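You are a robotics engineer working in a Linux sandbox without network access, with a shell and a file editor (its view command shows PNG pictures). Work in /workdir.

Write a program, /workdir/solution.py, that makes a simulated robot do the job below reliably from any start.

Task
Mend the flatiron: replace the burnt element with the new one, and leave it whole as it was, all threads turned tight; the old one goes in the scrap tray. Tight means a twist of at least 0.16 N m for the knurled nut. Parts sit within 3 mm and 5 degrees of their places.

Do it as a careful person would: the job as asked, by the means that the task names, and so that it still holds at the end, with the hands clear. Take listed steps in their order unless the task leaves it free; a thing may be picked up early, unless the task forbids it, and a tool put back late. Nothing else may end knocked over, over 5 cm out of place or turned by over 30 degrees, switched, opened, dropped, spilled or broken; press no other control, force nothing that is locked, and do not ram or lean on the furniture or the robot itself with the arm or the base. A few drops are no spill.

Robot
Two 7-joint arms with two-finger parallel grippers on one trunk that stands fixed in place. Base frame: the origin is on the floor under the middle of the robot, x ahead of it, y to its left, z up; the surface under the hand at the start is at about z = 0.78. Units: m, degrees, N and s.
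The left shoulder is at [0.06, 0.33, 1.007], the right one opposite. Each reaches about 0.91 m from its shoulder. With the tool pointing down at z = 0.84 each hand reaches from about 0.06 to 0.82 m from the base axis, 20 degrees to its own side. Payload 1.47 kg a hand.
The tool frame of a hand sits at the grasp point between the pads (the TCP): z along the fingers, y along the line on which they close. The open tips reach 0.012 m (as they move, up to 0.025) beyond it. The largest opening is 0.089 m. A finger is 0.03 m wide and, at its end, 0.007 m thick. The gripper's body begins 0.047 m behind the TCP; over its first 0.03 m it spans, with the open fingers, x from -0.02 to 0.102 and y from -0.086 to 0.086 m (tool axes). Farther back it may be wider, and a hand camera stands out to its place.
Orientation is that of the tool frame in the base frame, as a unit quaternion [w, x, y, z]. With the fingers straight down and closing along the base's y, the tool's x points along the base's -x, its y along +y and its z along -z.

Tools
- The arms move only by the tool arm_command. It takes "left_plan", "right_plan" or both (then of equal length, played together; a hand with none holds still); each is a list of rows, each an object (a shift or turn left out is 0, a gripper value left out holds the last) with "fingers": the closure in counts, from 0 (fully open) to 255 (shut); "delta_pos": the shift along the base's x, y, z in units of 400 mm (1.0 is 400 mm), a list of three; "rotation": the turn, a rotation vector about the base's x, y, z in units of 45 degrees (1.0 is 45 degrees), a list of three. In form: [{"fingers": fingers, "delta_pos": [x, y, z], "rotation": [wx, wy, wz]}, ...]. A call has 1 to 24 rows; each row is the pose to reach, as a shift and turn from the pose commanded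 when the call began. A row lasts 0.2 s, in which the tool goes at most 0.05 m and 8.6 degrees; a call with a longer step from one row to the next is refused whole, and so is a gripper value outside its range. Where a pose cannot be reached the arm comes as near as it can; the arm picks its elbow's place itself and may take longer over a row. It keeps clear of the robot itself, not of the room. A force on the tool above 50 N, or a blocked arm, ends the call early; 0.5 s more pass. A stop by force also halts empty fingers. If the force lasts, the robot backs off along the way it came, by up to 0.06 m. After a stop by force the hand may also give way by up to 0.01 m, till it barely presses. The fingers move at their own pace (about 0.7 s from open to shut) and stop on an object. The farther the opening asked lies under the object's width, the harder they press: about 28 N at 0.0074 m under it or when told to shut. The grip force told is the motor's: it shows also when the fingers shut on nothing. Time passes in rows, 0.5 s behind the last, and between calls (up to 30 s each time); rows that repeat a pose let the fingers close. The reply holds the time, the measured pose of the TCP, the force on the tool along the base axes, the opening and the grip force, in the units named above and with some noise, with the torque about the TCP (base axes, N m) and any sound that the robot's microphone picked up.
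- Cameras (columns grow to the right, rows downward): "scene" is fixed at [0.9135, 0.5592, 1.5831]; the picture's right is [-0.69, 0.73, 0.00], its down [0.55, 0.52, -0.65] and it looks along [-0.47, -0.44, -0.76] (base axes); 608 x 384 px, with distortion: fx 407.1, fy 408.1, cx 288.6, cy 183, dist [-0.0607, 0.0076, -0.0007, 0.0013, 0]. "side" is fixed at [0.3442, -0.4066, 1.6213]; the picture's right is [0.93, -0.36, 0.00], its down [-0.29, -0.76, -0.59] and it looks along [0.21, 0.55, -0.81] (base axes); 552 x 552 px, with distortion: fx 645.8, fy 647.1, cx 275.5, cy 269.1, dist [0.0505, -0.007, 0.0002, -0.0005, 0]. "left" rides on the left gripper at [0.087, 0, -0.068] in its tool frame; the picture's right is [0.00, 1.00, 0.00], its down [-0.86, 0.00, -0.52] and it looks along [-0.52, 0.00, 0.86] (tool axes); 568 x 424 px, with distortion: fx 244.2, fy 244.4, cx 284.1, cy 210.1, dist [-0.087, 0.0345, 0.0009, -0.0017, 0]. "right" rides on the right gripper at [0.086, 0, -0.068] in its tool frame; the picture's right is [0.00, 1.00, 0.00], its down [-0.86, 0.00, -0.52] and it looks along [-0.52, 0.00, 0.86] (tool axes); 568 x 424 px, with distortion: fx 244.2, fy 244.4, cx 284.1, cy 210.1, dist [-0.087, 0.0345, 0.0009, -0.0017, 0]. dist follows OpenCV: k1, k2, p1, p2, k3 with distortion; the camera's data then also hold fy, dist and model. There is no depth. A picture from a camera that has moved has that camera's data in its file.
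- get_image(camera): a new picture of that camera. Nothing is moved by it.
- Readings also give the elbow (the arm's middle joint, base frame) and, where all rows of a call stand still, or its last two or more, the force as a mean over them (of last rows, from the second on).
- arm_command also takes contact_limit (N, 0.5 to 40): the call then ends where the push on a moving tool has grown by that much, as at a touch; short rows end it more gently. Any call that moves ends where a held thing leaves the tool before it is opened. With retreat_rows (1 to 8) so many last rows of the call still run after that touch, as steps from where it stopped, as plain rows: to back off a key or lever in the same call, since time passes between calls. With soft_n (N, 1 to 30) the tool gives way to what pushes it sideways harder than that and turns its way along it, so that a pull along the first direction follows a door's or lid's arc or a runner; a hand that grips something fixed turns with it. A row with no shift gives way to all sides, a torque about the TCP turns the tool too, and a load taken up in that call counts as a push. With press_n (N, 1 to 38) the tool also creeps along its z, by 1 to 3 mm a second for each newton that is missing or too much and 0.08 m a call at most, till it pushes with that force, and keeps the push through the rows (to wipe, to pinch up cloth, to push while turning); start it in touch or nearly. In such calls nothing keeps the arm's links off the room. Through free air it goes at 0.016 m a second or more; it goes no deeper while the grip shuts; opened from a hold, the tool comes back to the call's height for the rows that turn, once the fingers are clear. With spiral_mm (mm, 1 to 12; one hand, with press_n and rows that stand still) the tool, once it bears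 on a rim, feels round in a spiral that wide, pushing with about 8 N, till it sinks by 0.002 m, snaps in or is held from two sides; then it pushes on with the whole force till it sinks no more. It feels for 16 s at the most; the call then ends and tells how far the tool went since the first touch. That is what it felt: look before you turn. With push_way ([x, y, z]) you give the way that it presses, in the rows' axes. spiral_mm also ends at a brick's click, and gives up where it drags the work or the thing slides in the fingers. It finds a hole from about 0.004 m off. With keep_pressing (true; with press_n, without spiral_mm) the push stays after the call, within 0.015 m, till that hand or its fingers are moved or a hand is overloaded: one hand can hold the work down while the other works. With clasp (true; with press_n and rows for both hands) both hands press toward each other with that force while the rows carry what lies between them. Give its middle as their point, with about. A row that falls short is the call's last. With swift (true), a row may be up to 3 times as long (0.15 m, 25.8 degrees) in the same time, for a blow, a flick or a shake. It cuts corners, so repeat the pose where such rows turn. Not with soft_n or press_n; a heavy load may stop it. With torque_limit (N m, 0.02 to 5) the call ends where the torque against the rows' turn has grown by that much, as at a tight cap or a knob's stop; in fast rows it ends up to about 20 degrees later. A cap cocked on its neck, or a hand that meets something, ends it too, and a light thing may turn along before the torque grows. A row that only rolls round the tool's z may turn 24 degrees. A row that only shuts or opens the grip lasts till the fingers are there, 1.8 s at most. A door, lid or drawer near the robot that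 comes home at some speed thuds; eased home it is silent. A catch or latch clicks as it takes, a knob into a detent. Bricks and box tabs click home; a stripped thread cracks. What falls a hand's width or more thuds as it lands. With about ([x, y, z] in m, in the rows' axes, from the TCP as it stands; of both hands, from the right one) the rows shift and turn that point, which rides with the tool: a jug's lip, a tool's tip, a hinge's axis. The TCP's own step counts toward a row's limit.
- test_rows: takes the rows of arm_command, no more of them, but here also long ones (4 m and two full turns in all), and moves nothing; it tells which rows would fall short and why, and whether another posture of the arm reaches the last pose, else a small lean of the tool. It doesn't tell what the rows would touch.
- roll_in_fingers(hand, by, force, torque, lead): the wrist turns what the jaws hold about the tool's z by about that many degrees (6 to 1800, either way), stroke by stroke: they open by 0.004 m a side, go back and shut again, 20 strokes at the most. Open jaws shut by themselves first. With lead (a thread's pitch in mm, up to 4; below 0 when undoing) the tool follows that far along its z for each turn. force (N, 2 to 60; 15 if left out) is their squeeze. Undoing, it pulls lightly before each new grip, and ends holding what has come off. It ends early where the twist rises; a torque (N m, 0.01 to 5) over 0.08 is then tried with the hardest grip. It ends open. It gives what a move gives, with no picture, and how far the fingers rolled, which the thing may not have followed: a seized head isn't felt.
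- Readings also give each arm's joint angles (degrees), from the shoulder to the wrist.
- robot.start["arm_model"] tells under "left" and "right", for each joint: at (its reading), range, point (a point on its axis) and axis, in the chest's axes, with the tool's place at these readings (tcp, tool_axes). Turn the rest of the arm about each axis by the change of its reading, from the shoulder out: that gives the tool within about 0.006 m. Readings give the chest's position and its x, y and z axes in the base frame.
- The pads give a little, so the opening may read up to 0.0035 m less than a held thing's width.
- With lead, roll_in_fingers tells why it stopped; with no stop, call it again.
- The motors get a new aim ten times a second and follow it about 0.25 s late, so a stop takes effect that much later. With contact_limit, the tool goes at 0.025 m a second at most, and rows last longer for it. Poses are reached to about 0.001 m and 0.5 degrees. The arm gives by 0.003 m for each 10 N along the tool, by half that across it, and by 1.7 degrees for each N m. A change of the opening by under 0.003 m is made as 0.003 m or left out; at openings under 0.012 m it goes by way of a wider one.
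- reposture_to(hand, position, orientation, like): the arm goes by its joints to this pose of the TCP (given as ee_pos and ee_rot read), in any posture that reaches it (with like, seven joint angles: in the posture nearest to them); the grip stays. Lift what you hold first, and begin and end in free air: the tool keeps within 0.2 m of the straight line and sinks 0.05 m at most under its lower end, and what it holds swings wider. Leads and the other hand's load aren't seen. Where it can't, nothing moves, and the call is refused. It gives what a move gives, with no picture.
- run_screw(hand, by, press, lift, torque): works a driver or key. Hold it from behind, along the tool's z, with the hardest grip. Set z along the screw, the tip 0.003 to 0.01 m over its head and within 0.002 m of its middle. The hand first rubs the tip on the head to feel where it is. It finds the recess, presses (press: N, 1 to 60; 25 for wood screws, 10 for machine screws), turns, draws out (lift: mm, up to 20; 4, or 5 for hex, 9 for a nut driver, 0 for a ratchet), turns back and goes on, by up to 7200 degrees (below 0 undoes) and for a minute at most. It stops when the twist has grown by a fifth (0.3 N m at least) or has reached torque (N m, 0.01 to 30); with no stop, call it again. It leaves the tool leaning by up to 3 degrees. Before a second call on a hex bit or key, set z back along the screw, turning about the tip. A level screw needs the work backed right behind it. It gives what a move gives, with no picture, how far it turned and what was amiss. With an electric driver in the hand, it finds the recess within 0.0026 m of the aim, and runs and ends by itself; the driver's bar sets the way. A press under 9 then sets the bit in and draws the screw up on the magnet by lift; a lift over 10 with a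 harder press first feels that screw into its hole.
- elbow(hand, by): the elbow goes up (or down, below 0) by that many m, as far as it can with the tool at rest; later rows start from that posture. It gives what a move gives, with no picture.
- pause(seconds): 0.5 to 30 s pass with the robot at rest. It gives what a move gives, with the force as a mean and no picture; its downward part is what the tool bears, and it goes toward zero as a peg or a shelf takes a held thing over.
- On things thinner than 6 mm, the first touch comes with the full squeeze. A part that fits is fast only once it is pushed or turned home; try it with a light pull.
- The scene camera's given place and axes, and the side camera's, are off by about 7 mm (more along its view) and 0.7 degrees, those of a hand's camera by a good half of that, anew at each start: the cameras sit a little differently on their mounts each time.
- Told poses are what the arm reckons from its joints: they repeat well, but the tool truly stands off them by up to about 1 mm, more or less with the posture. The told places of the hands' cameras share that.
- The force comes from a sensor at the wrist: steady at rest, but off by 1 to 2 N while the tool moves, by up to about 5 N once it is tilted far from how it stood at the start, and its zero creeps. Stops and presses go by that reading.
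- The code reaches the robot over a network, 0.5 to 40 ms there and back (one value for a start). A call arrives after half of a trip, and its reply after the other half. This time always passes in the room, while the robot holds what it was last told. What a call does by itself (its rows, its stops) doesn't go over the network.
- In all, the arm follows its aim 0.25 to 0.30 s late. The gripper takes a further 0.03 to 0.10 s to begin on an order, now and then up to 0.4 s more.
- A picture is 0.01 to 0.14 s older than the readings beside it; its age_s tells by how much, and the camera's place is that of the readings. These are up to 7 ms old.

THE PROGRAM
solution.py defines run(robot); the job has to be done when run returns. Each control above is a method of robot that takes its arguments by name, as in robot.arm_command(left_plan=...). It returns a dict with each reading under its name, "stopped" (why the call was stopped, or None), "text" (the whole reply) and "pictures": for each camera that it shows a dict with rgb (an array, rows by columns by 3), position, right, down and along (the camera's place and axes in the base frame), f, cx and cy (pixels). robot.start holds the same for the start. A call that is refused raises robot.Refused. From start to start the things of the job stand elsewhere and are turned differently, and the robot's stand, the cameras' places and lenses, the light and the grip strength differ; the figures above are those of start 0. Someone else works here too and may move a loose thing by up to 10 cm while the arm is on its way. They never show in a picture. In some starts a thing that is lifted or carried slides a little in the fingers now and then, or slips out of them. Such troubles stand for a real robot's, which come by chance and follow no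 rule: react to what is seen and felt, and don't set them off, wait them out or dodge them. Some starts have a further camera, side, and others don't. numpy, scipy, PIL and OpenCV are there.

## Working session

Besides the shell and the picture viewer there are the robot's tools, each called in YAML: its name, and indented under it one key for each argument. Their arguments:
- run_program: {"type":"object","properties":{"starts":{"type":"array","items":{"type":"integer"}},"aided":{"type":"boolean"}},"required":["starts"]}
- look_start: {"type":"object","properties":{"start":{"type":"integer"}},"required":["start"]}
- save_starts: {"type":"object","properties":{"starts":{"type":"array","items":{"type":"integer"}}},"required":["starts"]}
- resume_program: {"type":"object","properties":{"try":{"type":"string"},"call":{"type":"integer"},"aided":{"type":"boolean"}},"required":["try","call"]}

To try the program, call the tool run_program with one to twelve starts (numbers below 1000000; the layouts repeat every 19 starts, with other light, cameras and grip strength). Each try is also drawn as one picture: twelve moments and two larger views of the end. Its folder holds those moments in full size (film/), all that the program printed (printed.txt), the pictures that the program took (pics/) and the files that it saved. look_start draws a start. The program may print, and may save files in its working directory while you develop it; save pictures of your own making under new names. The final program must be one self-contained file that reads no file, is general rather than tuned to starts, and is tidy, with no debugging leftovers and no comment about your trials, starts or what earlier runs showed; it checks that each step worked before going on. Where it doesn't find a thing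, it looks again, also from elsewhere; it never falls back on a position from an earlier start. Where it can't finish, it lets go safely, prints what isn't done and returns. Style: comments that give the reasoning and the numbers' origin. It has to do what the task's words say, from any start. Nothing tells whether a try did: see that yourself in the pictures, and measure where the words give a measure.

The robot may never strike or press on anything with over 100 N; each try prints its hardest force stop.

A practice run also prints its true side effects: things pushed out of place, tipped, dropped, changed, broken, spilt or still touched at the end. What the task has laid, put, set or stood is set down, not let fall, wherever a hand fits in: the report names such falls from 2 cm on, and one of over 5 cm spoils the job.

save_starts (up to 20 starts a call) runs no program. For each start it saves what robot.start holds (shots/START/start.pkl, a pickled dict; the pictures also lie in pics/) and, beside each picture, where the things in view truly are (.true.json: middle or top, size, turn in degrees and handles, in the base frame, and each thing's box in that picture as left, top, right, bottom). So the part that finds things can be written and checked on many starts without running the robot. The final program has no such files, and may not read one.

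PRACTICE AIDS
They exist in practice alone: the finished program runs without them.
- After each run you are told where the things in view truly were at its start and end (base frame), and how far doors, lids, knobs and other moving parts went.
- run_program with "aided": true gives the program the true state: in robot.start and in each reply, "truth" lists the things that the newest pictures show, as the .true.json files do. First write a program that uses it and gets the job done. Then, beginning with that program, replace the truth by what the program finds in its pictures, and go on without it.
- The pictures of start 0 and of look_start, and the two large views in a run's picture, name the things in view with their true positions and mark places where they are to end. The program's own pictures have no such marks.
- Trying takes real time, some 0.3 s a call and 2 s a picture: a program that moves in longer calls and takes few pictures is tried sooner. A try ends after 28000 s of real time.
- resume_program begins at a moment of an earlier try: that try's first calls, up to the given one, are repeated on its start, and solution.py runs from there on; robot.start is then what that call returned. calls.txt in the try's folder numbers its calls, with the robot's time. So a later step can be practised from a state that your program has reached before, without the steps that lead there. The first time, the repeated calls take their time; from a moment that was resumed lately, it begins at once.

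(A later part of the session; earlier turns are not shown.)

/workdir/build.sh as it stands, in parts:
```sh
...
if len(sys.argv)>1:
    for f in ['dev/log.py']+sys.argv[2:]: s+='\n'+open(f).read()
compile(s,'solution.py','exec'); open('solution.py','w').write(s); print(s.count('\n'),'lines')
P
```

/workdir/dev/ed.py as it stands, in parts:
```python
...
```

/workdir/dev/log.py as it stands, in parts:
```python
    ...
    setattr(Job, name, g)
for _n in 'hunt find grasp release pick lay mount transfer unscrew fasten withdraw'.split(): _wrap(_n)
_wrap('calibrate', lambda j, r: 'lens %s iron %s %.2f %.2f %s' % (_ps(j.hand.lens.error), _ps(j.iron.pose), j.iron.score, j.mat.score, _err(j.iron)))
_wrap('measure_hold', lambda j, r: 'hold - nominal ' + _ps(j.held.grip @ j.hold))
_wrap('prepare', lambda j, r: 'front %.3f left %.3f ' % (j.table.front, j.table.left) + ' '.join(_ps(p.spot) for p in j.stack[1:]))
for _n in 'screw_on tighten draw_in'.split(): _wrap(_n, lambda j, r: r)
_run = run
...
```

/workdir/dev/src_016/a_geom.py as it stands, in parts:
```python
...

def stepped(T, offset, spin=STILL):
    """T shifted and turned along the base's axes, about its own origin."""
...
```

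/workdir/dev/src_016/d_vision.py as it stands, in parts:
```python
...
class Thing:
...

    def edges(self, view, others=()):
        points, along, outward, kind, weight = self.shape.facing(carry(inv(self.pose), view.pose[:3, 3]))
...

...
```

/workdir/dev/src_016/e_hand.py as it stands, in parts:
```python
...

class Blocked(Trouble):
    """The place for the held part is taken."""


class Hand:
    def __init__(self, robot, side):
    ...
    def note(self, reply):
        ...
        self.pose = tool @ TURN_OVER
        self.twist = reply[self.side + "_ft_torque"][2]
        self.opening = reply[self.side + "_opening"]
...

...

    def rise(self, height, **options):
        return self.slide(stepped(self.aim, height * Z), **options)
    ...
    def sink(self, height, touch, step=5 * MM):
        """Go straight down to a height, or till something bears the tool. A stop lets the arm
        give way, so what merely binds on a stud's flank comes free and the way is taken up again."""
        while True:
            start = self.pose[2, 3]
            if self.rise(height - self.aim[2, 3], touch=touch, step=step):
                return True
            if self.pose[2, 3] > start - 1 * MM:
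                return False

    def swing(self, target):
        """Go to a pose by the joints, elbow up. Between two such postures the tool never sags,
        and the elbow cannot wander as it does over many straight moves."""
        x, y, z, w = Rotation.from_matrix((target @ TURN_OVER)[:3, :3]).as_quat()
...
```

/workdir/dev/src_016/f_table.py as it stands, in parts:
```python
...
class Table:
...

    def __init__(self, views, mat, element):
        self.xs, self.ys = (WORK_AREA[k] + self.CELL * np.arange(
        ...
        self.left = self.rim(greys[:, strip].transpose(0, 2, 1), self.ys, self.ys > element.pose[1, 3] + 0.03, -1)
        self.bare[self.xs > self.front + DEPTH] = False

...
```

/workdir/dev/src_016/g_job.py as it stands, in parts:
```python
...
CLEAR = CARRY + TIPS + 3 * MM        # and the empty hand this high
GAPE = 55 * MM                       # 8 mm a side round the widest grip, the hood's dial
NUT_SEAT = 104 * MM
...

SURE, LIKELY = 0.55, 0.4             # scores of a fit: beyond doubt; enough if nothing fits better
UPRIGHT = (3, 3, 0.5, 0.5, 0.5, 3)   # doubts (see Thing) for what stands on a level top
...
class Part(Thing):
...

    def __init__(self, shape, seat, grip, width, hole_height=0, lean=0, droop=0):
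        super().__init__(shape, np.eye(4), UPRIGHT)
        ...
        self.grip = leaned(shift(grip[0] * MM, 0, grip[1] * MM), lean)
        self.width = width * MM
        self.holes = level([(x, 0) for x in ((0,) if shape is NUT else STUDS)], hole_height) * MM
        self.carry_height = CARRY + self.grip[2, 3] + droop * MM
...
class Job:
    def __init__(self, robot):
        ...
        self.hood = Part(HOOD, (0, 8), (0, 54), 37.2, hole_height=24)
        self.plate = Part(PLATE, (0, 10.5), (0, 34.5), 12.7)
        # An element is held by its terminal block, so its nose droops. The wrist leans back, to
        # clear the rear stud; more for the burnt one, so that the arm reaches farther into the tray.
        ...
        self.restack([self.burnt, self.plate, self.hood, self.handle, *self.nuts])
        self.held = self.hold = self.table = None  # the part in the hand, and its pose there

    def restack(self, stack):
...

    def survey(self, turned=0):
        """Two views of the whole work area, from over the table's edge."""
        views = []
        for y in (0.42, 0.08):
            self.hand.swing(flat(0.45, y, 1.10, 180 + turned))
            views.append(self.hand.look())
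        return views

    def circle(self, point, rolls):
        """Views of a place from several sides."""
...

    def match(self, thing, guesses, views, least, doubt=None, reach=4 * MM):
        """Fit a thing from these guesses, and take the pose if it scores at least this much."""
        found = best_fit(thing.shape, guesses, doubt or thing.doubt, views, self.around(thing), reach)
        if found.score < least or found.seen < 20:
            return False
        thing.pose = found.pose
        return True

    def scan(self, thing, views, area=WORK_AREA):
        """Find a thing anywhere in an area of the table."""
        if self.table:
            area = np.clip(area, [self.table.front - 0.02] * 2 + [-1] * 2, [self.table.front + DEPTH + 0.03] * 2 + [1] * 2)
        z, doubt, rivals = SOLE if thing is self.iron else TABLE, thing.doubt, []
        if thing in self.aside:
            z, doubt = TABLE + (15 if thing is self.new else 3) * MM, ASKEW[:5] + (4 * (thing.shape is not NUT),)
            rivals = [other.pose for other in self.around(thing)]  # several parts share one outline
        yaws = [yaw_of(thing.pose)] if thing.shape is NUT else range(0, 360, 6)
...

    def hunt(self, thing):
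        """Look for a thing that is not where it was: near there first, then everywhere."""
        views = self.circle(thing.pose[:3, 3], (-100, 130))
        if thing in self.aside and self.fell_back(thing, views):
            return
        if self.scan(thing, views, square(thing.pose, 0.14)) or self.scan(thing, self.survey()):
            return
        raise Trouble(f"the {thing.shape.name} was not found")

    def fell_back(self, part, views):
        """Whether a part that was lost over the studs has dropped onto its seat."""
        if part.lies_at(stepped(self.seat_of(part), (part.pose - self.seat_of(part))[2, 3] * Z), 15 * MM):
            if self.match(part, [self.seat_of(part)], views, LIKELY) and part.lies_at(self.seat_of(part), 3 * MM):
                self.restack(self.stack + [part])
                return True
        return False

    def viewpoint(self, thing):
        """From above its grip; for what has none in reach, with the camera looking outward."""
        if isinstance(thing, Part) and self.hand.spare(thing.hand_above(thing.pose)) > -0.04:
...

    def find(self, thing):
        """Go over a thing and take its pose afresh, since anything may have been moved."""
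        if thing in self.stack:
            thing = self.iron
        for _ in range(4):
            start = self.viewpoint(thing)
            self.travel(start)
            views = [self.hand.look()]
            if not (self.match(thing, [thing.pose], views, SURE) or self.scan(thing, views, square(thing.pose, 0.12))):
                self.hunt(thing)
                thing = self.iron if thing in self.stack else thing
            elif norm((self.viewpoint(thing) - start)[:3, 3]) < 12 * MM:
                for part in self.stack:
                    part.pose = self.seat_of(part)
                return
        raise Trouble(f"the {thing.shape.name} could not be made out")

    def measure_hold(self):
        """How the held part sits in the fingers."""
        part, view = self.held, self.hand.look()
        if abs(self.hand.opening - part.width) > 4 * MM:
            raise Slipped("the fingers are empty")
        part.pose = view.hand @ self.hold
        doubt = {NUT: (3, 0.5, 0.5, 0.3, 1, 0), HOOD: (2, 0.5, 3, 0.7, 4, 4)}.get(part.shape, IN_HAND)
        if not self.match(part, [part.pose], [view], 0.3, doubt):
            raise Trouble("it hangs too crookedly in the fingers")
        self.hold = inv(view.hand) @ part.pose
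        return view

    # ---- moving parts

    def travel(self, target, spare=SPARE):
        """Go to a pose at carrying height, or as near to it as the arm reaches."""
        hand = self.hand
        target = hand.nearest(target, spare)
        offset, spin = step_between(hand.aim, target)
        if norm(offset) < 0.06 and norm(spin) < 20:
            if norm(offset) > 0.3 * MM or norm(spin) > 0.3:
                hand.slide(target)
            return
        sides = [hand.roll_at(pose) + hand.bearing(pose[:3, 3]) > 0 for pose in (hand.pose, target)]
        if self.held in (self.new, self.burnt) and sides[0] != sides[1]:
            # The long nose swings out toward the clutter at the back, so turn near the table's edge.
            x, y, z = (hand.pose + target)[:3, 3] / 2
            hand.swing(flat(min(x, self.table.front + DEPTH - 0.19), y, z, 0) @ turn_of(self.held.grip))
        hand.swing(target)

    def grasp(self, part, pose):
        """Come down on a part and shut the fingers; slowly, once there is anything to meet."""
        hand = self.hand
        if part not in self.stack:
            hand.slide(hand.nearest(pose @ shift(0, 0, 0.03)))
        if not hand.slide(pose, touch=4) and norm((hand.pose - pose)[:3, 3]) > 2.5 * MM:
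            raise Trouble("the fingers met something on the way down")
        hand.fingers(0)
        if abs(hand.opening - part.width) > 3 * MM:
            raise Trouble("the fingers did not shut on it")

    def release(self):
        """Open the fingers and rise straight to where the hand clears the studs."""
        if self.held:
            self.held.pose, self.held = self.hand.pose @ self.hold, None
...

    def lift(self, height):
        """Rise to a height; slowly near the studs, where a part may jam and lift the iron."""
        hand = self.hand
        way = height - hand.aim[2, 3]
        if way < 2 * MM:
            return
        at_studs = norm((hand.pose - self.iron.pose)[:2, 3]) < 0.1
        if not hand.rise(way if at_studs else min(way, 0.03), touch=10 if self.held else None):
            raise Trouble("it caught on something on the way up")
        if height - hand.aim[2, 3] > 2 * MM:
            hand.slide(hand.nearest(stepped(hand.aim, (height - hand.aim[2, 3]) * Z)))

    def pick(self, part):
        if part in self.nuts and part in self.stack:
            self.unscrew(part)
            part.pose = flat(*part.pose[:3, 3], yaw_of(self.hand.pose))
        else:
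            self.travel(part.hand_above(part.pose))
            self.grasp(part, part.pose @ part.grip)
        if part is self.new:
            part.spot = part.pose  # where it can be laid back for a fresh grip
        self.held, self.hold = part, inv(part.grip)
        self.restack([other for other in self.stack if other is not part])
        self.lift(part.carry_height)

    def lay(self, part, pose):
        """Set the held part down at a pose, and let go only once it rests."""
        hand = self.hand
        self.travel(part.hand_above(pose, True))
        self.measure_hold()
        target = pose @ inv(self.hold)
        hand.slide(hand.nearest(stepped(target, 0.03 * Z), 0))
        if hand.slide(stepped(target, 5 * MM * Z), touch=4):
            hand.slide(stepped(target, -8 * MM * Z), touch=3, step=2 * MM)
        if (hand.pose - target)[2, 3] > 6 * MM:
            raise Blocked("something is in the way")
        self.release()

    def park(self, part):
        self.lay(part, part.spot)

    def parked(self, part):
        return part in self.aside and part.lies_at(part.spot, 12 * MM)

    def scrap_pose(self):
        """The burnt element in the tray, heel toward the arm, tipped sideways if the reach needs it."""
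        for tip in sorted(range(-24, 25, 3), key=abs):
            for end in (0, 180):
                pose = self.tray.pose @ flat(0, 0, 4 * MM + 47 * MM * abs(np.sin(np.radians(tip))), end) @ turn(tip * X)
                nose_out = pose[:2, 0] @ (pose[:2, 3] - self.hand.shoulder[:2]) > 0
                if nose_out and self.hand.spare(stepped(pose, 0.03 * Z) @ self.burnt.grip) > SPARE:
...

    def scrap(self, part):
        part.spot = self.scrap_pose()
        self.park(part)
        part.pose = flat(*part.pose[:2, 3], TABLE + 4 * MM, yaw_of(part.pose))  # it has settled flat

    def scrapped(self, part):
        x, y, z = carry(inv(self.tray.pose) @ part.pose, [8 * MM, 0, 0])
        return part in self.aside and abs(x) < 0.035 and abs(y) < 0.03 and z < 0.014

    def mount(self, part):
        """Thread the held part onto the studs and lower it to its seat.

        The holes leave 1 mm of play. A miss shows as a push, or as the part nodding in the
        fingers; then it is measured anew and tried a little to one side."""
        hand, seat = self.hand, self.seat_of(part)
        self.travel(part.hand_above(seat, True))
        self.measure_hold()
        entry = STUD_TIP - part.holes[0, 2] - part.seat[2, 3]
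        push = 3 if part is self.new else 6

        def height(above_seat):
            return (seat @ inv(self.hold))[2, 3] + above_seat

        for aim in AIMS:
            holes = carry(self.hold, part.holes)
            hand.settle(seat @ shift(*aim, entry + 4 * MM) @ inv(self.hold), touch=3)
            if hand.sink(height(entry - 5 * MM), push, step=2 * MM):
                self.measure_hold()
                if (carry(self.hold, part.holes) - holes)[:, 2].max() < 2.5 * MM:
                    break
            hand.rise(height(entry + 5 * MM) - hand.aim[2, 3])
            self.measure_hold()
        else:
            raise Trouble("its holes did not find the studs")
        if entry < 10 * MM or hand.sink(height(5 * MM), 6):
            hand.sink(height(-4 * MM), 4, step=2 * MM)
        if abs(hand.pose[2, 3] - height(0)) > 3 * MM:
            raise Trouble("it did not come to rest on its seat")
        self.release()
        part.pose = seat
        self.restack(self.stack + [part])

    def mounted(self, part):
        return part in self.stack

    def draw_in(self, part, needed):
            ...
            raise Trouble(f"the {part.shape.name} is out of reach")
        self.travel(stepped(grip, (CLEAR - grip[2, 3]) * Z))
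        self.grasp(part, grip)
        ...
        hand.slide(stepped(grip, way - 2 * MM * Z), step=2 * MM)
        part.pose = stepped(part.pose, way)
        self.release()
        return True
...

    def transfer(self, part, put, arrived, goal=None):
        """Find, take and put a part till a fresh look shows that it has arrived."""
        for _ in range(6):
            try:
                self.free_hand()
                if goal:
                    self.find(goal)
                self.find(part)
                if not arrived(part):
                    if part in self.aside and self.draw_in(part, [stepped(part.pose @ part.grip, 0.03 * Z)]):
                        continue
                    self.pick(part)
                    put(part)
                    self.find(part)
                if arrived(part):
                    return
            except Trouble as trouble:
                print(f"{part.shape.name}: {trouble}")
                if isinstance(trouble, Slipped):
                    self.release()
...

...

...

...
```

```bash
cd /workdir; cat > /tmp/e.py <<'E'
import sys,re; sys.path.insert(0,'dev')
from ed import sub
H='src/e_hand.py'; G='src/g_job.py'; F='src/f_table.py'; A='src/a_geom.py'
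sub(A,'''def stepped(T''','''def at_height(T, z):
    return shift(0, 0, z - T[2, 3]) @ T


def stepped(T''')
sub(H,'''class Blocked(Trouble):
    """The place for the held part is taken."""


''','')
sub(H,'''        self.twist = reply''','''        self.elbow = reply[self.side + "_elbow"]
        self.pull = -reply[self.side + "_force"][2]
        self.twist = reply''')
sub(H,'''    def rise(self''','''    def steer(self, target):
        """Go straight to a pose, turning the way round that the wrist's range allows. The pace
        is gentle, so that a part that slips is not flung."""
        start = self.aim
        yaws = [self.roll_at(pose) + self.bearing(pose[:3, 3]) for pose in (start, target)]
        legs = int(abs(yaws[1] - yaws[0]) / 150) + 1
        for k in range(1, legs + 1):
            via = stepped(start, (target - start)[:3, 3] * k / legs, (yaws[1] - yaws[0]) * k / legs * Z)
            if not self.slide(via if k < legs else target, step=0.025):
                raise Trouble("the arm was stopped on its way")

    def raise_elbow(self):
        """Bring a wandered elbow up again: the arm's own error changes with its posture."""
        across = np.cross(Z, unit((self.pose[:3, 3] - self.shoulder) * [1, 1, 0]))
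        if abs((self.elbow - self.shoulder) @ across) > 0.04:
            with suppress(self.robot.Refused):
                self.note(self.robot.elbow(hand=self.side, by=0.2))

    def rise(self''')
sub(H,'''        give way, so what merely binds on a stud's flank comes free and the way is taken up again."""
        while True:
            start = self.pose[2, 3]
            if self.rise(height - self.aim[2, 3], touch=touch, step=step):
                return True
            if self.pose[2, 3] > start - 1 * MM:
                return False
''','''        give way, so what merely binds on a stud's flank comes free and the way is taken up again."""
        while True:
            start = self.pose[2, 3]
            if self.slide(at_height(self.aim, height), touch, step) or self.pose[2, 3] > start - 1 * MM:
                return
''')
sub(H,'''        """Go to a pose by the joints, elbow up. Between two such postures the tool never sags,
        and the elbow cannot wander as it does over many straight moves."""''','''        """Go to a pose by the joints, elbow up, which undoes the wandering that many straight
        moves bring. The tool may sag by 50 mm on the way."""''')
sub(F,'def __init__(self, views, mat, element):','def __init__(self, views, mat, tray, element):')
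sub(F,'''        self.bare[self.xs > self.front + DEPTH] = False''','''        self.bare |= self.heights([mat, tray], 5 * MM) > 0  # these are kept track of, wherever they go
        self.bare[self.xs > self.front + DEPTH] = False''')

s=open(G).read()
def block(name,new):
    global s
    m=re.search(r'    def %s\(self.*?(?=\n\n    def |\n\n    # ----|\n\n\ndef )'%name,s,re.S); assert m,name
    s=s[:m.start()]+new.strip('\n')+s[m.end():]
def rep(a,b):
    global s
    assert s.count(a)==1,a; s=s.replace(a,b)
rep('''GAPE = 55''','''HIGH = CLEAR + 35 * MM               # from here the finger tips pass the studs even in a sagging swing
GAPE = 55''')
rep('''        self.held = self.hold = self.table = None  # the part in the hand, and its pose there
''','''        self.held = self.hold = None  # the part in the hand, and its pose there
        self.table = None
        self.taken = []     # spots that proved not to be free
        self.moved = False  # whether anything has moved since the spots were planned
''')
block('survey','''
    def survey(self, turned=0):
        """Two views of the whole work area, from over the table's edge."""
        views = []
        for y in (0.42, 0.08):
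            self.travel(flat(0.45, y, 1.10, 180 + turned))
            views.append(self.hand.look())
        return views
''')
block('match','''
    def match(self, thing, guesses, views, least, doubt=None, reach=4 * MM):
        """Fit a thing from these guesses, and take the pose if it scores at least this much."""
        others = self.around(thing)
        found = best_fit(thing.shape, guesses, doubt or thing.doubt, views, others, reach)
        if self.table and thing in self.aside and thing is not self.held:
            # One view tells heights poorly. What lies nearly flat lies flat, on the table or the mat.
            ground = max(TABLE, self.table.at(self.table.heights([self.mat]), found.pose[:3, 3]))
            if tilt_of(found.pose) < 4 and found.pose[2, 3] < ground + 2.5 * MM:
                pose = flat(*found.pose[:2, 3], ground, yaw_of(found.pose))
                found = best_fit(thing.shape, [pose], (3, 3, 0, 0, 0, thing.doubt[5]), views, others, reach)
        if found.score < least or found.seen < 20:
            return False
        thing.pose = found.pose
        return True
''')
block('hunt','''
    def hunt(self, thing):
        """Look for a thing that is not where it was: near there first, then everywhere."""
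        views = self.circle(thing.pose[:3, 3], (-100, 130))
        if not (self.scan(thing, views, square(thing.pose, 0.14)) or self.scan(thing, self.survey())):
            raise Trouble(f"the {thing.shape.name} was not found")
''')
block('fell_back','''
    def fell_back(self, part, views):
        """Whether a part that was let go over the studs has come down onto its seat."""
        seat = self.seat_of(part)
        if part in self.aside and part.lies_at(at_height(seat, part.pose[2, 3]), 15 * MM):
            if self.match(part, [seat], views, LIKELY) and part.lies_at(seat, 3 * MM):
                self.restack(self.stack + [part])
                return True
        return False
''')
block('find','''
    def find(self, thing):
        """Go over a thing and take its pose afresh, since anything may have been moved."""
        if thing in self.stack:
            thing = self.iron
        before = thing.pose
        for _ in range(4):
            start = self.viewpoint(thing)
            self.travel(start)
            views = [self.hand.look()]
            if isinstance(thing, Part) and self.fell_back(thing, views):
                return
            if not (self.match(thing, [thing.pose], views, SURE) or self.scan(thing, views, square(thing.pose, 0.12))):
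                self.hunt(thing)
            elif norm((self.viewpoint(thing) - start)[:3, 3]) < 12 * MM:
                break
        else:
            raise Trouble(f"the {thing.shape.name} could not be made out")
        for part in self.stack:
            part.pose = self.seat_of(part)
        if thing.off(before) > 15 * MM:
            self.moved, self.taken = True, []
            if thing is self.iron:
                self.scan(self.mat, views, square(self.mat.pose, 0.12))
''')
block('measure_hold','''
    def measure_hold(self):
        """Find how the held part sits in the fingers; returns the view, or None if it can't be told."""
        part, view = self.held, self.hand.look()
        if abs(self.hand.opening - part.width) > 4 * MM:
            raise Slipped("the fingers are empty")
        part.pose = view.hand @ self.hold
        doubt = {NUT: (3, 0.5, 3, 0.3, 3, 0), HOOD: (2, 0.5, 3, 0.7, 4, 4)}.get(part.shape, IN_HAND)
        if not self.match(part, [part.pose], [view], 0.3, doubt):
            return None
        self.hold = inv(view.hand) @ part.pose
        return view
''')
block('travel','''
    def travel(self, target, spare=SPARE):
        """Go to a pose above the studs, or as near to it as the arm reaches."""
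        hand = self.hand
        target = hand.nearest(target, spare)
        offset, spin = step_between(hand.aim, target)
        if self.held in (self.new, self.burnt):
            sides = [hand.roll_at(pose) + hand.bearing(pose[:3, 3]) > 0 for pose in (hand.aim, target)]
            if sides[0] != sides[1] and norm(spin) > 20:
                # The long nose swings out toward the clutter at the back, so turn near the table's edge.
                x, y, z = (hand.aim + target)[:3, 3] / 2
                hand.steer(shift(min(x, self.table.front + DEPTH - 0.19), y, z) @ turn_of(self.held.grip))
        elif not self.held and (norm(offset) > 0.06 or norm(spin) > 20):
            if hand.aim[2, 3] < HIGH - 2 * MM:
                hand.slide(hand.nearest(at_height(hand.aim, HIGH)))
            hand.swing(hand.nearest(at_height(target, max(HIGH, target[2, 3]))))
        offset, spin = step_between(hand.aim, target)
        if norm(offset) > 0.3 * MM or norm(spin) > 0.3:
            hand.steer(target)

    def descend(self, pose, touch=4):
        """Come down to a pose, feeling all the way; tells whether the hand got there."""
        hand = self.hand
        above = pose @ shift(0, 0, 0.03)
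        if hand.spare(at_height(pose, hand.aim[2, 3])) > SPARE and tilt_of(pose) < 10:
            hand.slide(pose, touch)
        elif hand.slide(hand.nearest(above, 0), touch):
            hand.slide(pose, touch)
        return norm((hand.pose - pose)[:3, 3]) < 2.5 * MM
''')
block('grasp','''
    def grasp(self, part, pose):
        """Come down on a part and shut the fingers."""
        hand = self.hand
        if self.descend(pose):
            hand.fingers(0)
            if abs(hand.opening - part.width) < 3 * MM:
                return
        if part in self.nuts and part in self.aside:  # a nut can be taken from any side: try another
            roll = wrap(hand.roll_at(part.pose) + 65)
            part.pose = flat(*part.pose[:3, 3], hand.bearing(part.pose[:3, 3]) + (roll if abs(roll) < 150 else roll + 180))
        raise Trouble("the fingers did not get round it")
''')
block('lift','''
    def lift(self, height):
        """Rise to a height; slowly near the studs, where a part may jam and lift the iron."""
        hand = self.hand
        way = height - hand.aim[2, 3]
        if way < 2 * MM:
            return
        if norm((hand.pose - self.iron.pose)[:2, 3]) > 0.1:
            way = min(way, 0.03)
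        limit = self.held and self.held.weight + 5
        for _ in range(3):
            top = min(hand.aim[2, 3] + way, height)
            if hand.slide(at_height(hand.aim, top), limit):
                break
            hand.rise(-4 * MM)  # ease off, so that the next pull is reckoned from nothing again
        else:
            raise Slipped("it caught on something on the way up, and was let go")
        if height - hand.aim[2, 3] > 2 * MM:
            hand.slide(hand.nearest(at_height(hand.aim, height)))
''')
block('pick','''
    def pick(self, part):
        if part in self.nuts and part in self.stack:
            self.unscrew(part)
            part.pose = flat(*part.pose[:3, 3], yaw_of(self.hand.pose))
        else:
            self.travel(part.hand_above(part.pose))
            self.grasp(part, part.pose @ part.grip)
        if part is self.new:
            part.spot = part.pose  # where it can be laid back for a fresh grip
        self.held, self.hold = part, inv(part.grip)
        self.restack([other for other in self.stack if other is not part])
        self.lift(part.carry_height)

    def bring_over(self, goal, place):
        """Carry the held part over its place (a function) at a thing that may be moved meanwhile."""
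        for _ in range(3):
            self.travel(self.held.hand_above(place(), True))
            self.hand.raise_elbow()
            view, before = self.measure_hold(), goal.pose
            if view is None:
                raise Trouble("it hangs too crookedly in the fingers")
            in_sight = goal.edges(view, self.around(goal))[4].sum() > 40
            if in_sight and not self.match(goal, [before], [view], 0.3):
                self.scan(goal, [view], square(before, 0.12))
            if goal.off(before) < 8 * MM:  # half hidden, it is not measured better than before
                goal.pose = before
                return place()
            self.moved = True
        raise Trouble(f"the {goal.shape.name} does not stay put")
''')
block('lay','''
    def lay(self, pose):
        """Set the held part down at a pose and let go once it rests, unless something is in the way."""
        hand, target = self.hand, pose @ inv(self.hold)
        if self.descend(stepped(target, 5 * MM * Z)):
            hand.sink(target[2, 3] - 8 * MM, 3, step=2 * MM)
        if (hand.pose - target)[2, 3] > 6 * MM:
            self.lift(self.held.carry_height)
            return False
        self.release()
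        return True
''')
block('park','''
    def park(self, part):
        for attempt in range(5):
            if attempt or (self.moved and part in self.covers + self.nuts):
                self.plan()
            self.travel(part.hand_above(part.spot, True))
            self.measure_hold()
            if self.lay(part.spot):
                return
            self.taken.append(Thing(part.shape, part.spot))
        raise Trouble("no free spot was found for it")
''')
block('scrap','''
    def scrap(self, part):
        part.spot = self.bring_over(self.tray, self.scrap_pose)
        if not self.lay(part.spot):
            raise Trouble("something is in the way")
        part.pose = flat(*part.pose[:2, 3], TABLE + 4 * MM, yaw_of(part.pose))  # it has settled flat
''')
block('mount','''
    def mount(self, part):
        """Thread the held part onto the studs and lower it to its seat.

        The holes leave 1 mm of play. A miss holds the hand up, or makes the part nod in the
        fingers; then it is measured anew and tried a little to one side."""
        hand, seat = self.hand, self.bring_over(self.iron, partial(self.seat_of, part))
        entry = STUD_TIP - part.holes[0, 2] - part.seat[2, 3]
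        depth = 9 * MM if part in self.nuts else 5 * MM  # a nut's chamfer takes in 3 mm of a near miss
        push = 3 if part is self.new else 5

        def height(above_seat):
            return (seat @ inv(self.hold))[2, 3] + above_seat

        for aim in AIMS:
            holes = carry(self.hold, part.holes)
            hand.settle(seat @ shift(*aim, entry + 4 * MM) @ inv(self.hold), touch=3)
            hand.sink(height(entry - depth), push, step=2 * MM)
            if hand.pose[2, 3] < height(entry - 0.55 * depth):
                self.measure_hold()
                if (carry(self.hold, part.holes) - holes)[:, 2].max() < 2.5 * MM:
                    break
            self.lift(height(entry + 5 * MM))
            self.measure_hold()
        else:
            raise Trouble("its holes did not find the studs")
        if entry > 10 * MM:
            hand.sink(height(5 * MM), 6)
        if hand.pose[2, 3] < height(8 * MM):
            hand.sink(height(-6 * MM), 4, step=2 * MM)
        if abs(hand.pose[2, 3] - height(0)) > 3.5 * MM:
            raise Trouble("it did not come to rest on its seat")
        self.release()
        part.pose = seat
        self.restack(self.stack + [part])
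''')
rep('''        self.travel(stepped(grip, (CLEAR - grip[2, 3]) * Z))''','''        self.travel(at_height(grip, CLEAR))''')
rep('''        part.pose = stepped(part.pose, way)
''','''        part.pose, self.moved = stepped(part.pose, way), True
''')
block('transfer','''
    def transfer(self, part, put, arrived, goal=None):
        """Find, take and put a part, till a fresh look shows that it has arrived."""
        for _ in range(9):
            try:
                self.free_hand()
                if goal:
                    self.find(goal)
                if goal is not self.iron or part in self.aside:
                    self.find(part)
                if arrived(part):
                    return
                if part in self.stack or not self.draw_in(part, [stepped(part.pose @ part.grip, 0.03 * Z)]):
                    self.pick(part)
                    put(part)
            except Trouble as trouble:
                print(f"{part.shape.name}: {trouble}")
                if isinstance(trouble, Slipped):
                    self.release()
        raise Trouble(f"the {part.shape.name} could not be put in its place")
''')
rep('''        self.table = Table(views, self.mat, self.new)''','''        self.table = Table(views, self.mat, self.tray, self.new)''')
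rep('''        parts = [self.hood, self.plate, self.handle, *self.nuts]
        needed = [self.seat_of(self.burnt) @ self.burnt.grip, self.new.pose @ self.new.grip,
                  self.scrap_pose() @ self.burnt.grip]
        spots = self.table.plan(parts, self.hand, [self.mat, self.iron, self.tray, self.new], self.iron.pose, needed)
        for part, spot in zip(parts, spots):
            part.spot = spot

    def steps(self):
        covers = [self.handle, self.hood, self.plate]
''','''        self.plan()

    def plan(self):
        """Choose a spot for the held part, and for each that has yet to come off the iron."""
        lying = [part for part in self.aside if part is not self.held]
        stripping = self.burnt in self.stack
        parts = [part for part in (self.burnt, self.new, self.hood, self.plate, self.handle, *self.nuts)
                 if part is self.held or (stripping and part in self.stack[1:])]
        needed = [self.seat_of(part) @ part.grip for part in (self.burnt, self.new)]
        needed += [part.pose @ part.grip for part in lying if part is not self.burnt]
        needed += [self.scrap_pose() @ self.burnt.grip] * stripping
        things = [self.mat, self.iron, self.tray, *lying, *self.taken]
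        for part, spot in zip(parts, self.table.plan(parts, self.hand, things, self.iron.pose, needed)):
            part.spot = spot
        self.moved = False

    def steps(self):
''')
rep('self.nuts + covers]','self.nuts + self.covers]'); rep('[self.new] + covers[::-1]','[self.new] + self.covers[::-1]')
rep('''        self.plate = Part(PLATE, (0, 10.5), (0, 34.5), 12.7)
''','''        self.plate = Part(PLATE, (0, 10.5), (0, 34.5), 12.7, weight=5)
        self.covers = [self.handle, self.hood, self.plate]
''')
rep('hole_height=0, lean=0, droop=0):','hole_height=0, lean=0, droop=0, weight=1.5):')
rep('        self.width = width * MM\n','        self.width, self.weight = width * MM, weight\n')
rep("        self.hand.swing(flat(0.40, 0.36, 1.10, 0))","        self.travel(flat(0.40, 0.36, 1.10, 0))")
rep('''        return part in self.aside and part.lies_at(part.spot, 12 * MM)''','''        return part in self.aside and part.lies_at(part.spot, 12 * MM)''')
rep('SURE, LIKELY = 0.55, 0.4 ','SURE, LIKELY = 0.5, 0.4  ')
open(G,'w').write(s)
sub('src/d_vision.py','''    def edges(self, view''','''    def off(self, pose):
        """How far the most displaced corner stands from where it would at this pose."""
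        return norm(carry(self.pose - pose, self.shape.corners)).max()

    def edges(self, view''')
sub('src/e_hand.py','''        self.pull = -reply[self.side + "_force"][2]
''','')
sub('dev/log.py',"'hunt find grasp release pick lay mount transfer unscrew fasten withdraw'","'hunt find grasp release pick park mount transfer unscrew fasten withdraw'")
sub('dev/log.py',"_wrap('prepare', lambda j, r: 'front %.3f left %.3f ' % (j.table.front, j.table.left) + ' '.join(_ps(p.spot) for p in j.stack[1:]))","_wrap('plan', lambda j, r: 'front %.3f left %.3f ' % (j.table.front, j.table.left) + ' '.join(_ps(p.spot) for p in j.nuts + j.covers))")
sub('dev/log.py',"'screw_on tighten draw_in'","'screw_on tighten draw_in lay'")
E
python3 /tmp/e.py && ./build.sh dev && python3 -m pyflakes solution.py 2>/dev/null | head; cat dev/smoke.py | head -70
```

```text
1521 lines
# dry run of the job's logic against a fake robot: ideal motion, fits that always agree
import pickle,sys,os
os.chdir('/tmp'); exec(open('/workdir/solution.py').read().split('# ======== development')[0])
S=int(sys.argv[1]); st=pickle.load(open('/workdir/runs/010_start%d/start.pkl'%S,'rb'))
pics=[pickle.load(open('/workdir/runs/010_start%d/%s.pkl'%(S,n),'rb')) for n in 's0 s1 c2 c1 c0 e0 e1'.split()]
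class R:
    class Refused(Exception): pass
    def __init__(s): s.start=st; s.r=dict(st); s.n=0; s.t=0; s.tw=0
    def rep(s,stop=None): s.r['stopped']=stop; return dict(s.r)
    def pause(s,seconds): return s.rep()
    def get_image(s,camera):
        r=s.rep(); d=pics[min(s.n,6)]; r['pictures']={'left':d['pic']}
        if s.n<7:
            H[0].pose[:3,3]=d['pos']
        s.n+=1; return r
    def reposture_to(s,hand,position,orientation,like):
        s.r[hand+'_ee_pos']=position; s.r[hand+'_ee_rot']=orientation; s.t+=2.5; return s.rep()
    def arm_command(s,left_plan=None,right_plan=None,**k):
        h='left' if left_plan else 'right'; P=left_plan or right_plan; assert len(P)<=24
        row=P[-1]; d=np.array(row.get('delta_pos',[0,0,0]))*.4; stop=None
        s.t+=max(.2*len(P),norm(d)/.025 if 'contact_limit' in k else 0)+.5
        if 'contact_limit' in k and abs(d[2]+.013)<1e-4: d[2]=-.005; stop='force'
        if 'contact_limit' in k and k['contact_limit']==4 and abs(d[2]+.009)<1e-4: d[2]=-.005; stop='force'
        if 'contact_limit' in k and k['contact_limit']==4 and abs(d[2]+.0074)<1e-4: d[2]=-.0034; stop='force'
        if 'torque_limit' in k and abs(d[2])<1e-6: stop='torque'
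        s.r[h+'_ee_pos']=np.array(s.r[h+'_ee_pos'])+d; w,x,y,z=s.r[h+'_ee_rot']
        x,y,z,w=(Rotation.from_rotvec(np.array(row.get('rotation',[0,0,0]))*45,degrees=True)*Rotation.from_quat([x,y,z,w])).as_quat(); s.r[h+'_ee_rot']=[w,x,y,z]
        if 'fingers' in row: s.r['left_opening']=(252.5-row['fingers'])/2820 if row['fingers']<255 else W[0]; s.tw=s.tw+.05 if row['fingers']==255 else 0; s.r['left_ft_torque']=[0,0,s.tw]
        return s.rep(stop)
W=[0]; _g=Job.grasp
def g(self,part,pose): W[0]=part.width; print('  grasp',part.shape.name,'%.0f s'%self.robot.t,'spare %.3f'%self.hand.spare(pose)); _g(self,part,pose)
Job.grasp=g; _m=Job.match
def m(self,thing,guesses,views,*a,**k):
    if self.table is None and len(views)==2 and self.robot.n<=5: return _m(self,thing,guesses,views,*a,**k)
    thing.pose=guesses[0]; return True
Job.match=m
H=[0]; _l=Hand.look
def l(self):
    H[0]=self; v=_l(self)
    if self.robot.n>7: v.hand=self.pose
    return v
Hand.look=l
r=R(); run(r); print(r.t,r.n)
```

```bash
cd /workdir; cat > /tmp/e.py <<'E'
import sys,re; sys.path.insert(0,'dev')
from ed import sub
G='src/g_job.py'
sub(G,'''        above = pose @ shift(0, 0, 0.03)
        if hand.spare(at_height(pose, hand.aim[2, 3])) > SPARE and tilt_of(pose) < 10:
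            hand.slide(pose, touch)
        elif hand.slide(hand.nearest(above, 0), touch):
            hand.slide(pose, touch)
''','''        straight_down = norm((hand.aim - pose)[:2, 3]) < 4 * MM
        if straight_down or hand.slide(hand.nearest(stepped(pose, 0.03 * Z), 0), touch):
            hand.slide(pose, touch)
''')
sub(G,'''        way = height - hand.aim[2, 3]
        if way < 2 * MM:
            return
        if norm((hand.pose - self.iron.pose)[:2, 3]) > 0.1:
            way = min(way, 0.03)
        limit = self.held and self.held.weight + 5
        for _ in range(3):
            top = min(hand.aim[2, 3] + way, height)
            if hand.slide(at_height(hand.aim, top), limit):
                break
            hand.rise(-4 * MM)  # ease off, so that the next pull is reckoned from nothing again
        else:
            raise Slipped("it caught on something on the way up, and was let go")
''','''        if height - hand.aim[2, 3] < 2 * MM:
            return
        at_studs = norm((hand.pose - self.iron.pose)[:2, 3]) < 0.1
        free = height if at_studs else min(height, hand.aim[2, 3] + 0.03)
        for _ in range(6):
            if hand.slide(at_height(hand.aim, free), self.held and self.held.weight + 5):
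                break
            hand.rise(-3 * MM, touch=3)  # ease off, so that the next pull is reckoned from nothing again
        else:
            hand.sink(TABLE, 4)
            raise Slipped("it jammed on the way up, and was put back")
''')
S='dev/smoke.py'
s=open(S).read()
a=s.index("        if 'contact_limit' in k and abs(d[2]+.013)"); b=s.index("        if 'torque_limit' in k")
s=s[:a]+"        z=s.r[h+'_ee_pos'][2]\n        if 'contact_limit' in k and z+d[2]<FL[0]-.002: d[2]=FL[0]-z; stop='force'\n"+s[b:]
s=s.replace("    def pause(","    def elbow(s,hand,by): return s.rep()\n    def pause(")
s=s.replace("r=R(); run(r)",'''FL=[0]
def fl(name,z):
    f=getattr(Job,name)
    def g(self,a):
        FL[0]=(z(self,a)@inv(self.hold))[2,3]; r=f(self,a); FL[0]=0; print('    ',name,r); return r
    setattr(Job,name,g)
fl('lay',lambda j,p:p); fl('mount',lambda j,p:j.seat_of(p))
r=R(); run(r)''')
open(S,'w').write(s)
E
python3 /tmp/e.py && ./build.sh dev && time python3 dev/smoke.py 1 2>&1 | tail -40
```

```text
1517 lines
  grasp iron 25 s spare 0.087
  grasp nut 41 s spare 0.088
     lay True
  grasp nut 118 s spare 0.124
     lay True
  grasp handle 190 s spare 0.114
     lay True
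  grasp hood 220 s spare 0.123
     lay True
  grasp pressure plate 252 s spare 0.126
     lay True
  grasp burnt element 293 s spare 0.047
     lay True
  grasp new element 344 s spare 0.083
     mount None
  grasp pressure plate 380 s spare 0.240
     mount None
  grasp hood 412 s spare 0.202
     mount None
  grasp handle 442 s spare 0.115
     mount None
  grasp nut 471 s spare 0.251
     mount None
  grasp nut 497 s spare 0.086
  grasp nut 570 s spare 0.078
     mount None
  grasp nut 595 s spare 0.122
The flatiron is mended, and the burnt element is in the scrap tray.
662.3999999999996 59
real	0m24.535s
user	0m28.446s
sys	0m1.501s
```

run_program:
  starts: [2,5,6,3,4,8,9,11]
  aided: true

```text
start 2: the program ran to its end; ended at 916 s after 464 calls; force stops 0; side effects: none; picture: runs/017_start2/film.png
truly, at the start (base frame, m): flatiron base middle [0.731, 0.202, 0.843], turned -93.0 degrees; new element middle [0.702, 0.558, 0.804], turned 164.0 degrees; chrome hood middle [0.731, 0.202, 0.812], turned -93.0 degrees; red flatiron handle middle [0.732, 0.221, 0.853], turned -93.0 degrees; knurled nut middle [0.734, 0.261, 0.894], turned -93.0 degrees; knurled nut middle [0.729, 0.161, 0.894], turned -93.0 degrees; scrap top [0.692, -0.136, 0.784], turned -76.0 degrees; scrap tray middle [0.692, -0.136, 0.791], turned -76.0 degrees
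truly, at the end (base frame, m): flatiron base middle [0.713, 0.206, 0.843], turned -93.0 degrees; new element middle [0.714, 0.207, 0.8], turned -93.0 degrees; chrome hood middle [0.713, 0.206, 0.812], turned -93.0 degrees; red flatiron handle middle [0.715, 0.226, 0.853], turned -93.0 degrees; knurled nut middle [0.716, 0.266, 0.894], turned 74.0 degrees; knurled nut middle [0.711, 0.166, 0.894], turned 86.0 degrees; burnt element middle [0.693, -0.141, 0.792], turned -76.0 degrees; scrap top [0.692, -0.136, 0.784], turned -76.0 degrees
truly, parts that move: large fibre router front antenna turns from 4 (shut) to 95 (open) degrees: 4.4 at the start, 4.4 to 4.4 on the way, 4.4 at the end
The flatiron is mended, and the burnt element is in the scrap tray.
end t 915.6 pictures 61

start 5: the program ran to its end; ended at 874 s after 443 calls; force stops 0; side effects: none; picture: runs/017_start5/film.png
truly, at the start (base frame, m): flatiron base middle [0.641, 0.145, 0.843], turned -61.0 degrees; new element middle [0.641, 0.389, 0.805], turned -32.0 degrees; chrome hood middle [0.641, 0.145, 0.812], turned -61.0 degrees; red flatiron handle middle [0.632, 0.161, 0.853], turned -61.0 degrees; knurled nut middle [0.613, 0.197, 0.894], turned -61.0 degrees; knurled nut middle [0.661, 0.109, 0.894], turned -61.0 degrees; scrap top [0.655, -0.186, 0.784], turned -82.0 degrees; scrap tray middle [0.655, -0.186, 0.791], turned -82.0 degrees
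truly, at the end (base frame, m): flatiron base middle [0.641, 0.145, 0.843], turned -62.0 degrees; new element middle [0.641, 0.146, 0.8], turned -62.0 degrees; chrome hood middle [0.642, 0.145, 0.812], turned -62.0 degrees; red flatiron handle middle [0.632, 0.163, 0.853], turned -62.0 degrees; knurled nut middle [0.613, 0.198, 0.894], turned 144.0 degrees; knurled nut middle [0.66, 0.11, 0.894], turned 154.0 degrees; burnt element middle [0.657, -0.202, 0.792], turned -82.0 degrees; scrap top [0.655, -0.186, 0.784], turned -82.0 degrees; element rest middle [0.646, 0.423, 0.788], turned -79.0 degrees
truly, parts that move: bit case lid turns from 0 (shut) to 165 (open) degrees: -0 at the start, -0 to -0 on the way, -0 at the end
The flatiron is mended, and the burnt element is in the scrap tray.
end t 873.9 pictures 59

start 6: the program ran to its end; ended at 948 s after 481 calls; force stops 0; side effects: none; picture: runs/017_start6/film.png
truly, at the start (base frame, m): flatiron base middle [0.712, 0.124, 0.843], turned -100.0 degrees; new element middle [0.737, 0.375, 0.804], turned -126.0 degrees; chrome hood middle [0.712, 0.124, 0.812], turned -100.0 degrees; red flatiron handle middle [0.715, 0.143, 0.853], turned -100.0 degrees; knurled nut middle [0.722, 0.183, 0.894], turned -100.0 degrees; knurled nut middle [0.705, 0.084, 0.894], turned -100.0 degrees; scrap top [0.741, -0.152, 0.784], turned -90.0 degrees; grey silicone mat middle [0.712, 0.124, 0.782], turned -100.0 degrees
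truly, at the end (base frame, m): flatiron base middle [0.693, 0.13, 0.843], turned -101.0 degrees; new element middle [0.693, 0.131, 0.8], turned -101.0 degrees; chrome hood middle [0.693, 0.13, 0.812], turned -101.0 degrees; red flatiron handle middle [0.697, 0.15, 0.853], turned -101.0 degrees; knurled nut middle [0.704, 0.189, 0.894], turned 65.0 degrees; knurled nut middle [0.685, 0.09, 0.894], turned 82.0 degrees; burnt element middle [0.742, -0.164, 0.792], turned -89.0 degrees; scrap top [0.741, -0.152, 0.784], turned -90.0 degrees
handle: it slipped out of the fingers
The flatiron is mended, and the burnt element is in the scrap tray.
end t 947.5 pictures 68

start 3: the program ran to its end; ended at 847 s after 430 calls; force stops 0; side effects: none; picture: runs/017_start3/film.png
truly, at the start (base frame, m): flatiron base middle [0.607, 0.152, 0.843], turned -104.0 degrees; new element middle [0.554, 0.41, 0.798], turned 114.0 degrees; chrome hood middle [0.607, 0.152, 0.812], turned -104.0 degrees; red flatiron handle middle [0.612, 0.171, 0.853], turned -104.0 degrees; knurled nut middle [0.621, 0.21, 0.894], turned -104.0 degrees; knurled nut middle [0.598, 0.113, 0.894], turned -104.0 degrees; scrap top [0.538, -0.157, 0.784], turned -98.0 degrees; scrap tray middle [0.538, -0.157, 0.791], turned -98.0 degrees; grey silicone mat middle [0.607, 0.152, 0.782], turned -104.0 degrees; element rest middle [0.621, 0.443, 0.788], turned -73.0 degrees
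truly, at the end (base frame, m): flatiron base middle [0.607, 0.153, 0.843], turned -104.0 degrees; new element middle [0.607, 0.153, 0.8], turned -104.0 degrees; chrome hood middle [0.607, 0.152, 0.812], turned -103.0 degrees; red flatiron handle middle [0.612, 0.172, 0.853], turned -103.0 degrees; knurled nut middle [0.621, 0.211, 0.894], turned 64.0 degrees; knurled nut middle [0.597, 0.113, 0.894], turned 82.0 degrees; burnt element middle [0.537, -0.167, 0.792], turned -98.0 degrees; scrap top [0.538, -0.157, 0.784], turned -98.0 degrees; element rest middle [0.62, 0.443, 0.788], turned -73.0 degrees; grey silicone mat middle [0.607, 0.153, 0.782], turned -104.0 degrees
The flatiron is mended, and the burnt element is in the scrap tray.
end t 847.5 pictures 58

start 4: the program ran to its end; ended at 864 s after 441 calls; force stops 0; side effects: none; picture: runs/017_start4/film.png
truly, at the start (base frame, m): flatiron base middle [0.624, 0.218, 0.843], turned -89.0 degrees; new element middle [0.584, 0.477, 0.802], turned 145.0 degrees; chrome hood middle [0.624, 0.218, 0.812], turned -89.0 degrees; red flatiron handle middle [0.624, 0.237, 0.853], turned -89.0 degrees; knurled nut middle [0.623, 0.278, 0.894], turned -89.0 degrees; knurled nut middle [0.624, 0.178, 0.894], turned -89.0 degrees; scrap top [0.636, -0.054, 0.784], turned -98.0 degrees; scrap tray middle [0.636, -0.054, 0.791], turned -98.0 degrees
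truly, at the end (base frame, m): flatiron base middle [0.624, 0.219, 0.843], turned -89.0 degrees; new element middle [0.624, 0.219, 0.8], turned -89.0 degrees; chrome hood middle [0.625, 0.218, 0.812], turned -89.0 degrees; red flatiron handle middle [0.624, 0.238, 0.853], turned -89.0 degrees; knurled nut middle [0.623, 0.278, 0.894], turned 81.0 degrees; knurled nut middle [0.624, 0.178, 0.894], turned 98.0 degrees; burnt element middle [0.635, -0.062, 0.792], turned -98.0 degrees; scrap top [0.636, -0.054, 0.784], turned -98.0 degrees; element rest middle [0.619, 0.487, 0.788], turned -75.0 degrees; grey silicone mat middle [0.624, 0.218, 0.782], turned -89.0 degrees
truly, parts that move: large fibre router front antenna turns from 4 (shut) to 95 (open) degrees: 4.4 at the start, 4.4 to 4.4 on the way, 4.4 at the end
The flatiron is mended, and the burnt element is in the scrap tray.
end t 864.2 pictures 60

start 8: the program ran to its end; ended at 846 s after 432 calls; force stops 0; side effects: none; picture: runs/017_start8/film.png
truly, at the start (base frame, m): flatiron base middle [0.641, 0.2, 0.843], turned -99.0 degrees; new element middle [0.615, 0.516, 0.804], turned 161.0 degrees; chrome hood middle [0.641, 0.2, 0.812], turned -99.0 degrees; red flatiron handle middle [0.644, 0.219, 0.853], turned -99.0 degrees; knurled nut middle [0.65, 0.259, 0.894], turned -99.0 degrees; knurled nut middle [0.635, 0.16, 0.894], turned -99.0 degrees; scrap top [0.603, -0.07, 0.784], turned -89.0 degrees; grey silicone mat middle [0.641, 0.2, 0.782], turned -99.0 degrees; scrap tray middle [0.603, -0.07, 0.791], turned -89.0 degrees; element rest middle [0.665, 0.488, 0.788], turned -73.0 degrees
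truly, at the end (base frame, m): flatiron base middle [0.641, 0.2, 0.843], turned -99.0 degrees; new element middle [0.641, 0.201, 0.8], turned -99.0 degrees; chrome hood middle [0.642, 0.2, 0.812], turned -99.0 degrees; red flatiron handle middle [0.645, 0.219, 0.853], turned -99.0 degrees; knurled nut middle [0.65, 0.259, 0.894], turned 72.0 degrees; knurled nut middle [0.635, 0.16, 0.894], turned 85.0 degrees; burnt element middle [0.603, -0.079, 0.792], turned -89.0 degrees; scrap top [0.603, -0.07, 0.784], turned -89.0 degrees; element rest middle [0.662, 0.484, 0.788], turned -73.0 degrees; grey silicone mat middle [0.641, 0.2, 0.782], turned -99.0 degrees
The flatiron is mended, and the burnt element is in the scrap tray.
end t 845.9 pictures 58

start 9: the program ran to its end; ended at 883 s after 442 calls; force stops 0; side effects: none; picture: runs/017_start9/film.png
truly, at the start (base frame, m): flatiron base middle [0.586, 0.191, 0.843], turned -70.0 degrees; new element middle [0.592, 0.486, 0.805], turned -62.0 degrees; chrome hood middle [0.586, 0.191, 0.812], turned -70.0 degrees; red flatiron handle middle [0.58, 0.209, 0.853], turned -70.0 degrees; knurled nut middle [0.566, 0.247, 0.894], turned -70.0 degrees; knurled nut middle [0.6, 0.153, 0.894], turned -70.0 degrees; scrap top [0.547, -0.097, 0.784], turned -88.0 degrees; grey silicone mat middle [0.586, 0.191, 0.782], turned -70.0 degrees; element rest middle [0.633, 0.482, 0.788], turned -95.0 degrees; scrap tray middle [0.547, -0.097, 0.791], turned -88.0 degrees
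truly, at the end (base frame, m): flatiron base middle [0.586, 0.193, 0.843], turned -70.0 degrees; new element middle [0.586, 0.194, 0.8], turned -70.0 degrees; chrome hood middle [0.586, 0.193, 0.812], turned -70.0 degrees; red flatiron handle middle [0.579, 0.211, 0.853], turned -70.0 degrees; knurled nut middle [0.566, 0.249, 0.894], turned 128.0 degrees; knurled nut middle [0.6, 0.155, 0.894], turned 141.0 degrees; burnt element middle [0.547, -0.106, 0.792], turned -88.0 degrees; scrap top [0.547, -0.097, 0.784], turned -88.0 degrees; grey silicone mat middle [0.586, 0.192, 0.782], turned -70.0 degrees; element rest middle [0.633, 0.482, 0.788], turned -95.0 degrees
truly, parts that move: large fibre router front antenna turns from 4 (shut) to 95 (open) degrees: 4.4 at the start, 4.4 to 4.4 on the way, 4.4 at the end; bit case lid turns from 0 (shut) to 165 (open) degrees: -0 at the start, -0 to -0 on the way, -0 at the end
The flatiron is mended, and the burnt element is in the scrap tray.
end t 883.2 pictures 58

start 11: the program ran to its end; ended at 830 s after 426 calls; force stops 0; side effects: none; picture: runs/017_start11/film.png
truly, at the start (base frame, m): flatiron base middle [0.523, 0.102, 0.843], turned -93.0 degrees; new element middle [0.619, 0.405, 0.802], turned -171.0 degrees; chrome hood middle [0.523, 0.102, 0.812], turned -93.0 degrees; red flatiron handle middle [0.525, 0.121, 0.853], turned -93.0 degrees; knurled nut middle [0.527, 0.161, 0.894], turned -93.0 degrees; knurled nut middle [0.521, 0.062, 0.894], turned -93.0 degrees; scrap top [0.59, -0.216, 0.784], turned -80.0 degrees; grey silicone mat middle [0.523, 0.102, 0.782], turned -93.0 degrees; scrap tray middle [0.59, -0.216, 0.791], turned -80.0 degrees
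truly, at the end (base frame, m): flatiron base middle [0.523, 0.103, 0.843], turned -93.0 degrees; new element middle [0.523, 0.103, 0.8], turned -93.0 degrees; chrome hood middle [0.523, 0.102, 0.812], turned -93.0 degrees; red flatiron handle middle [0.524, 0.122, 0.853], turned -93.0 degrees; knurled nut middle [0.526, 0.162, 0.894], turned 95.0 degrees; knurled nut middle [0.521, 0.062, 0.894], turned 106.0 degrees; burnt element middle [0.594, -0.229, 0.792], turned -80.0 degrees; scrap top [0.59, -0.216, 0.784], turned -80.0 degrees; element rest middle [0.628, 0.362, 0.788], turned -80.0 degrees; grey silicone mat middle [0.524, 0.102, 0.782], turned -93.0 degrees
The flatiron is mended, and the burnt element is in the scrap tray.
end t 830.1 pictures 58
```

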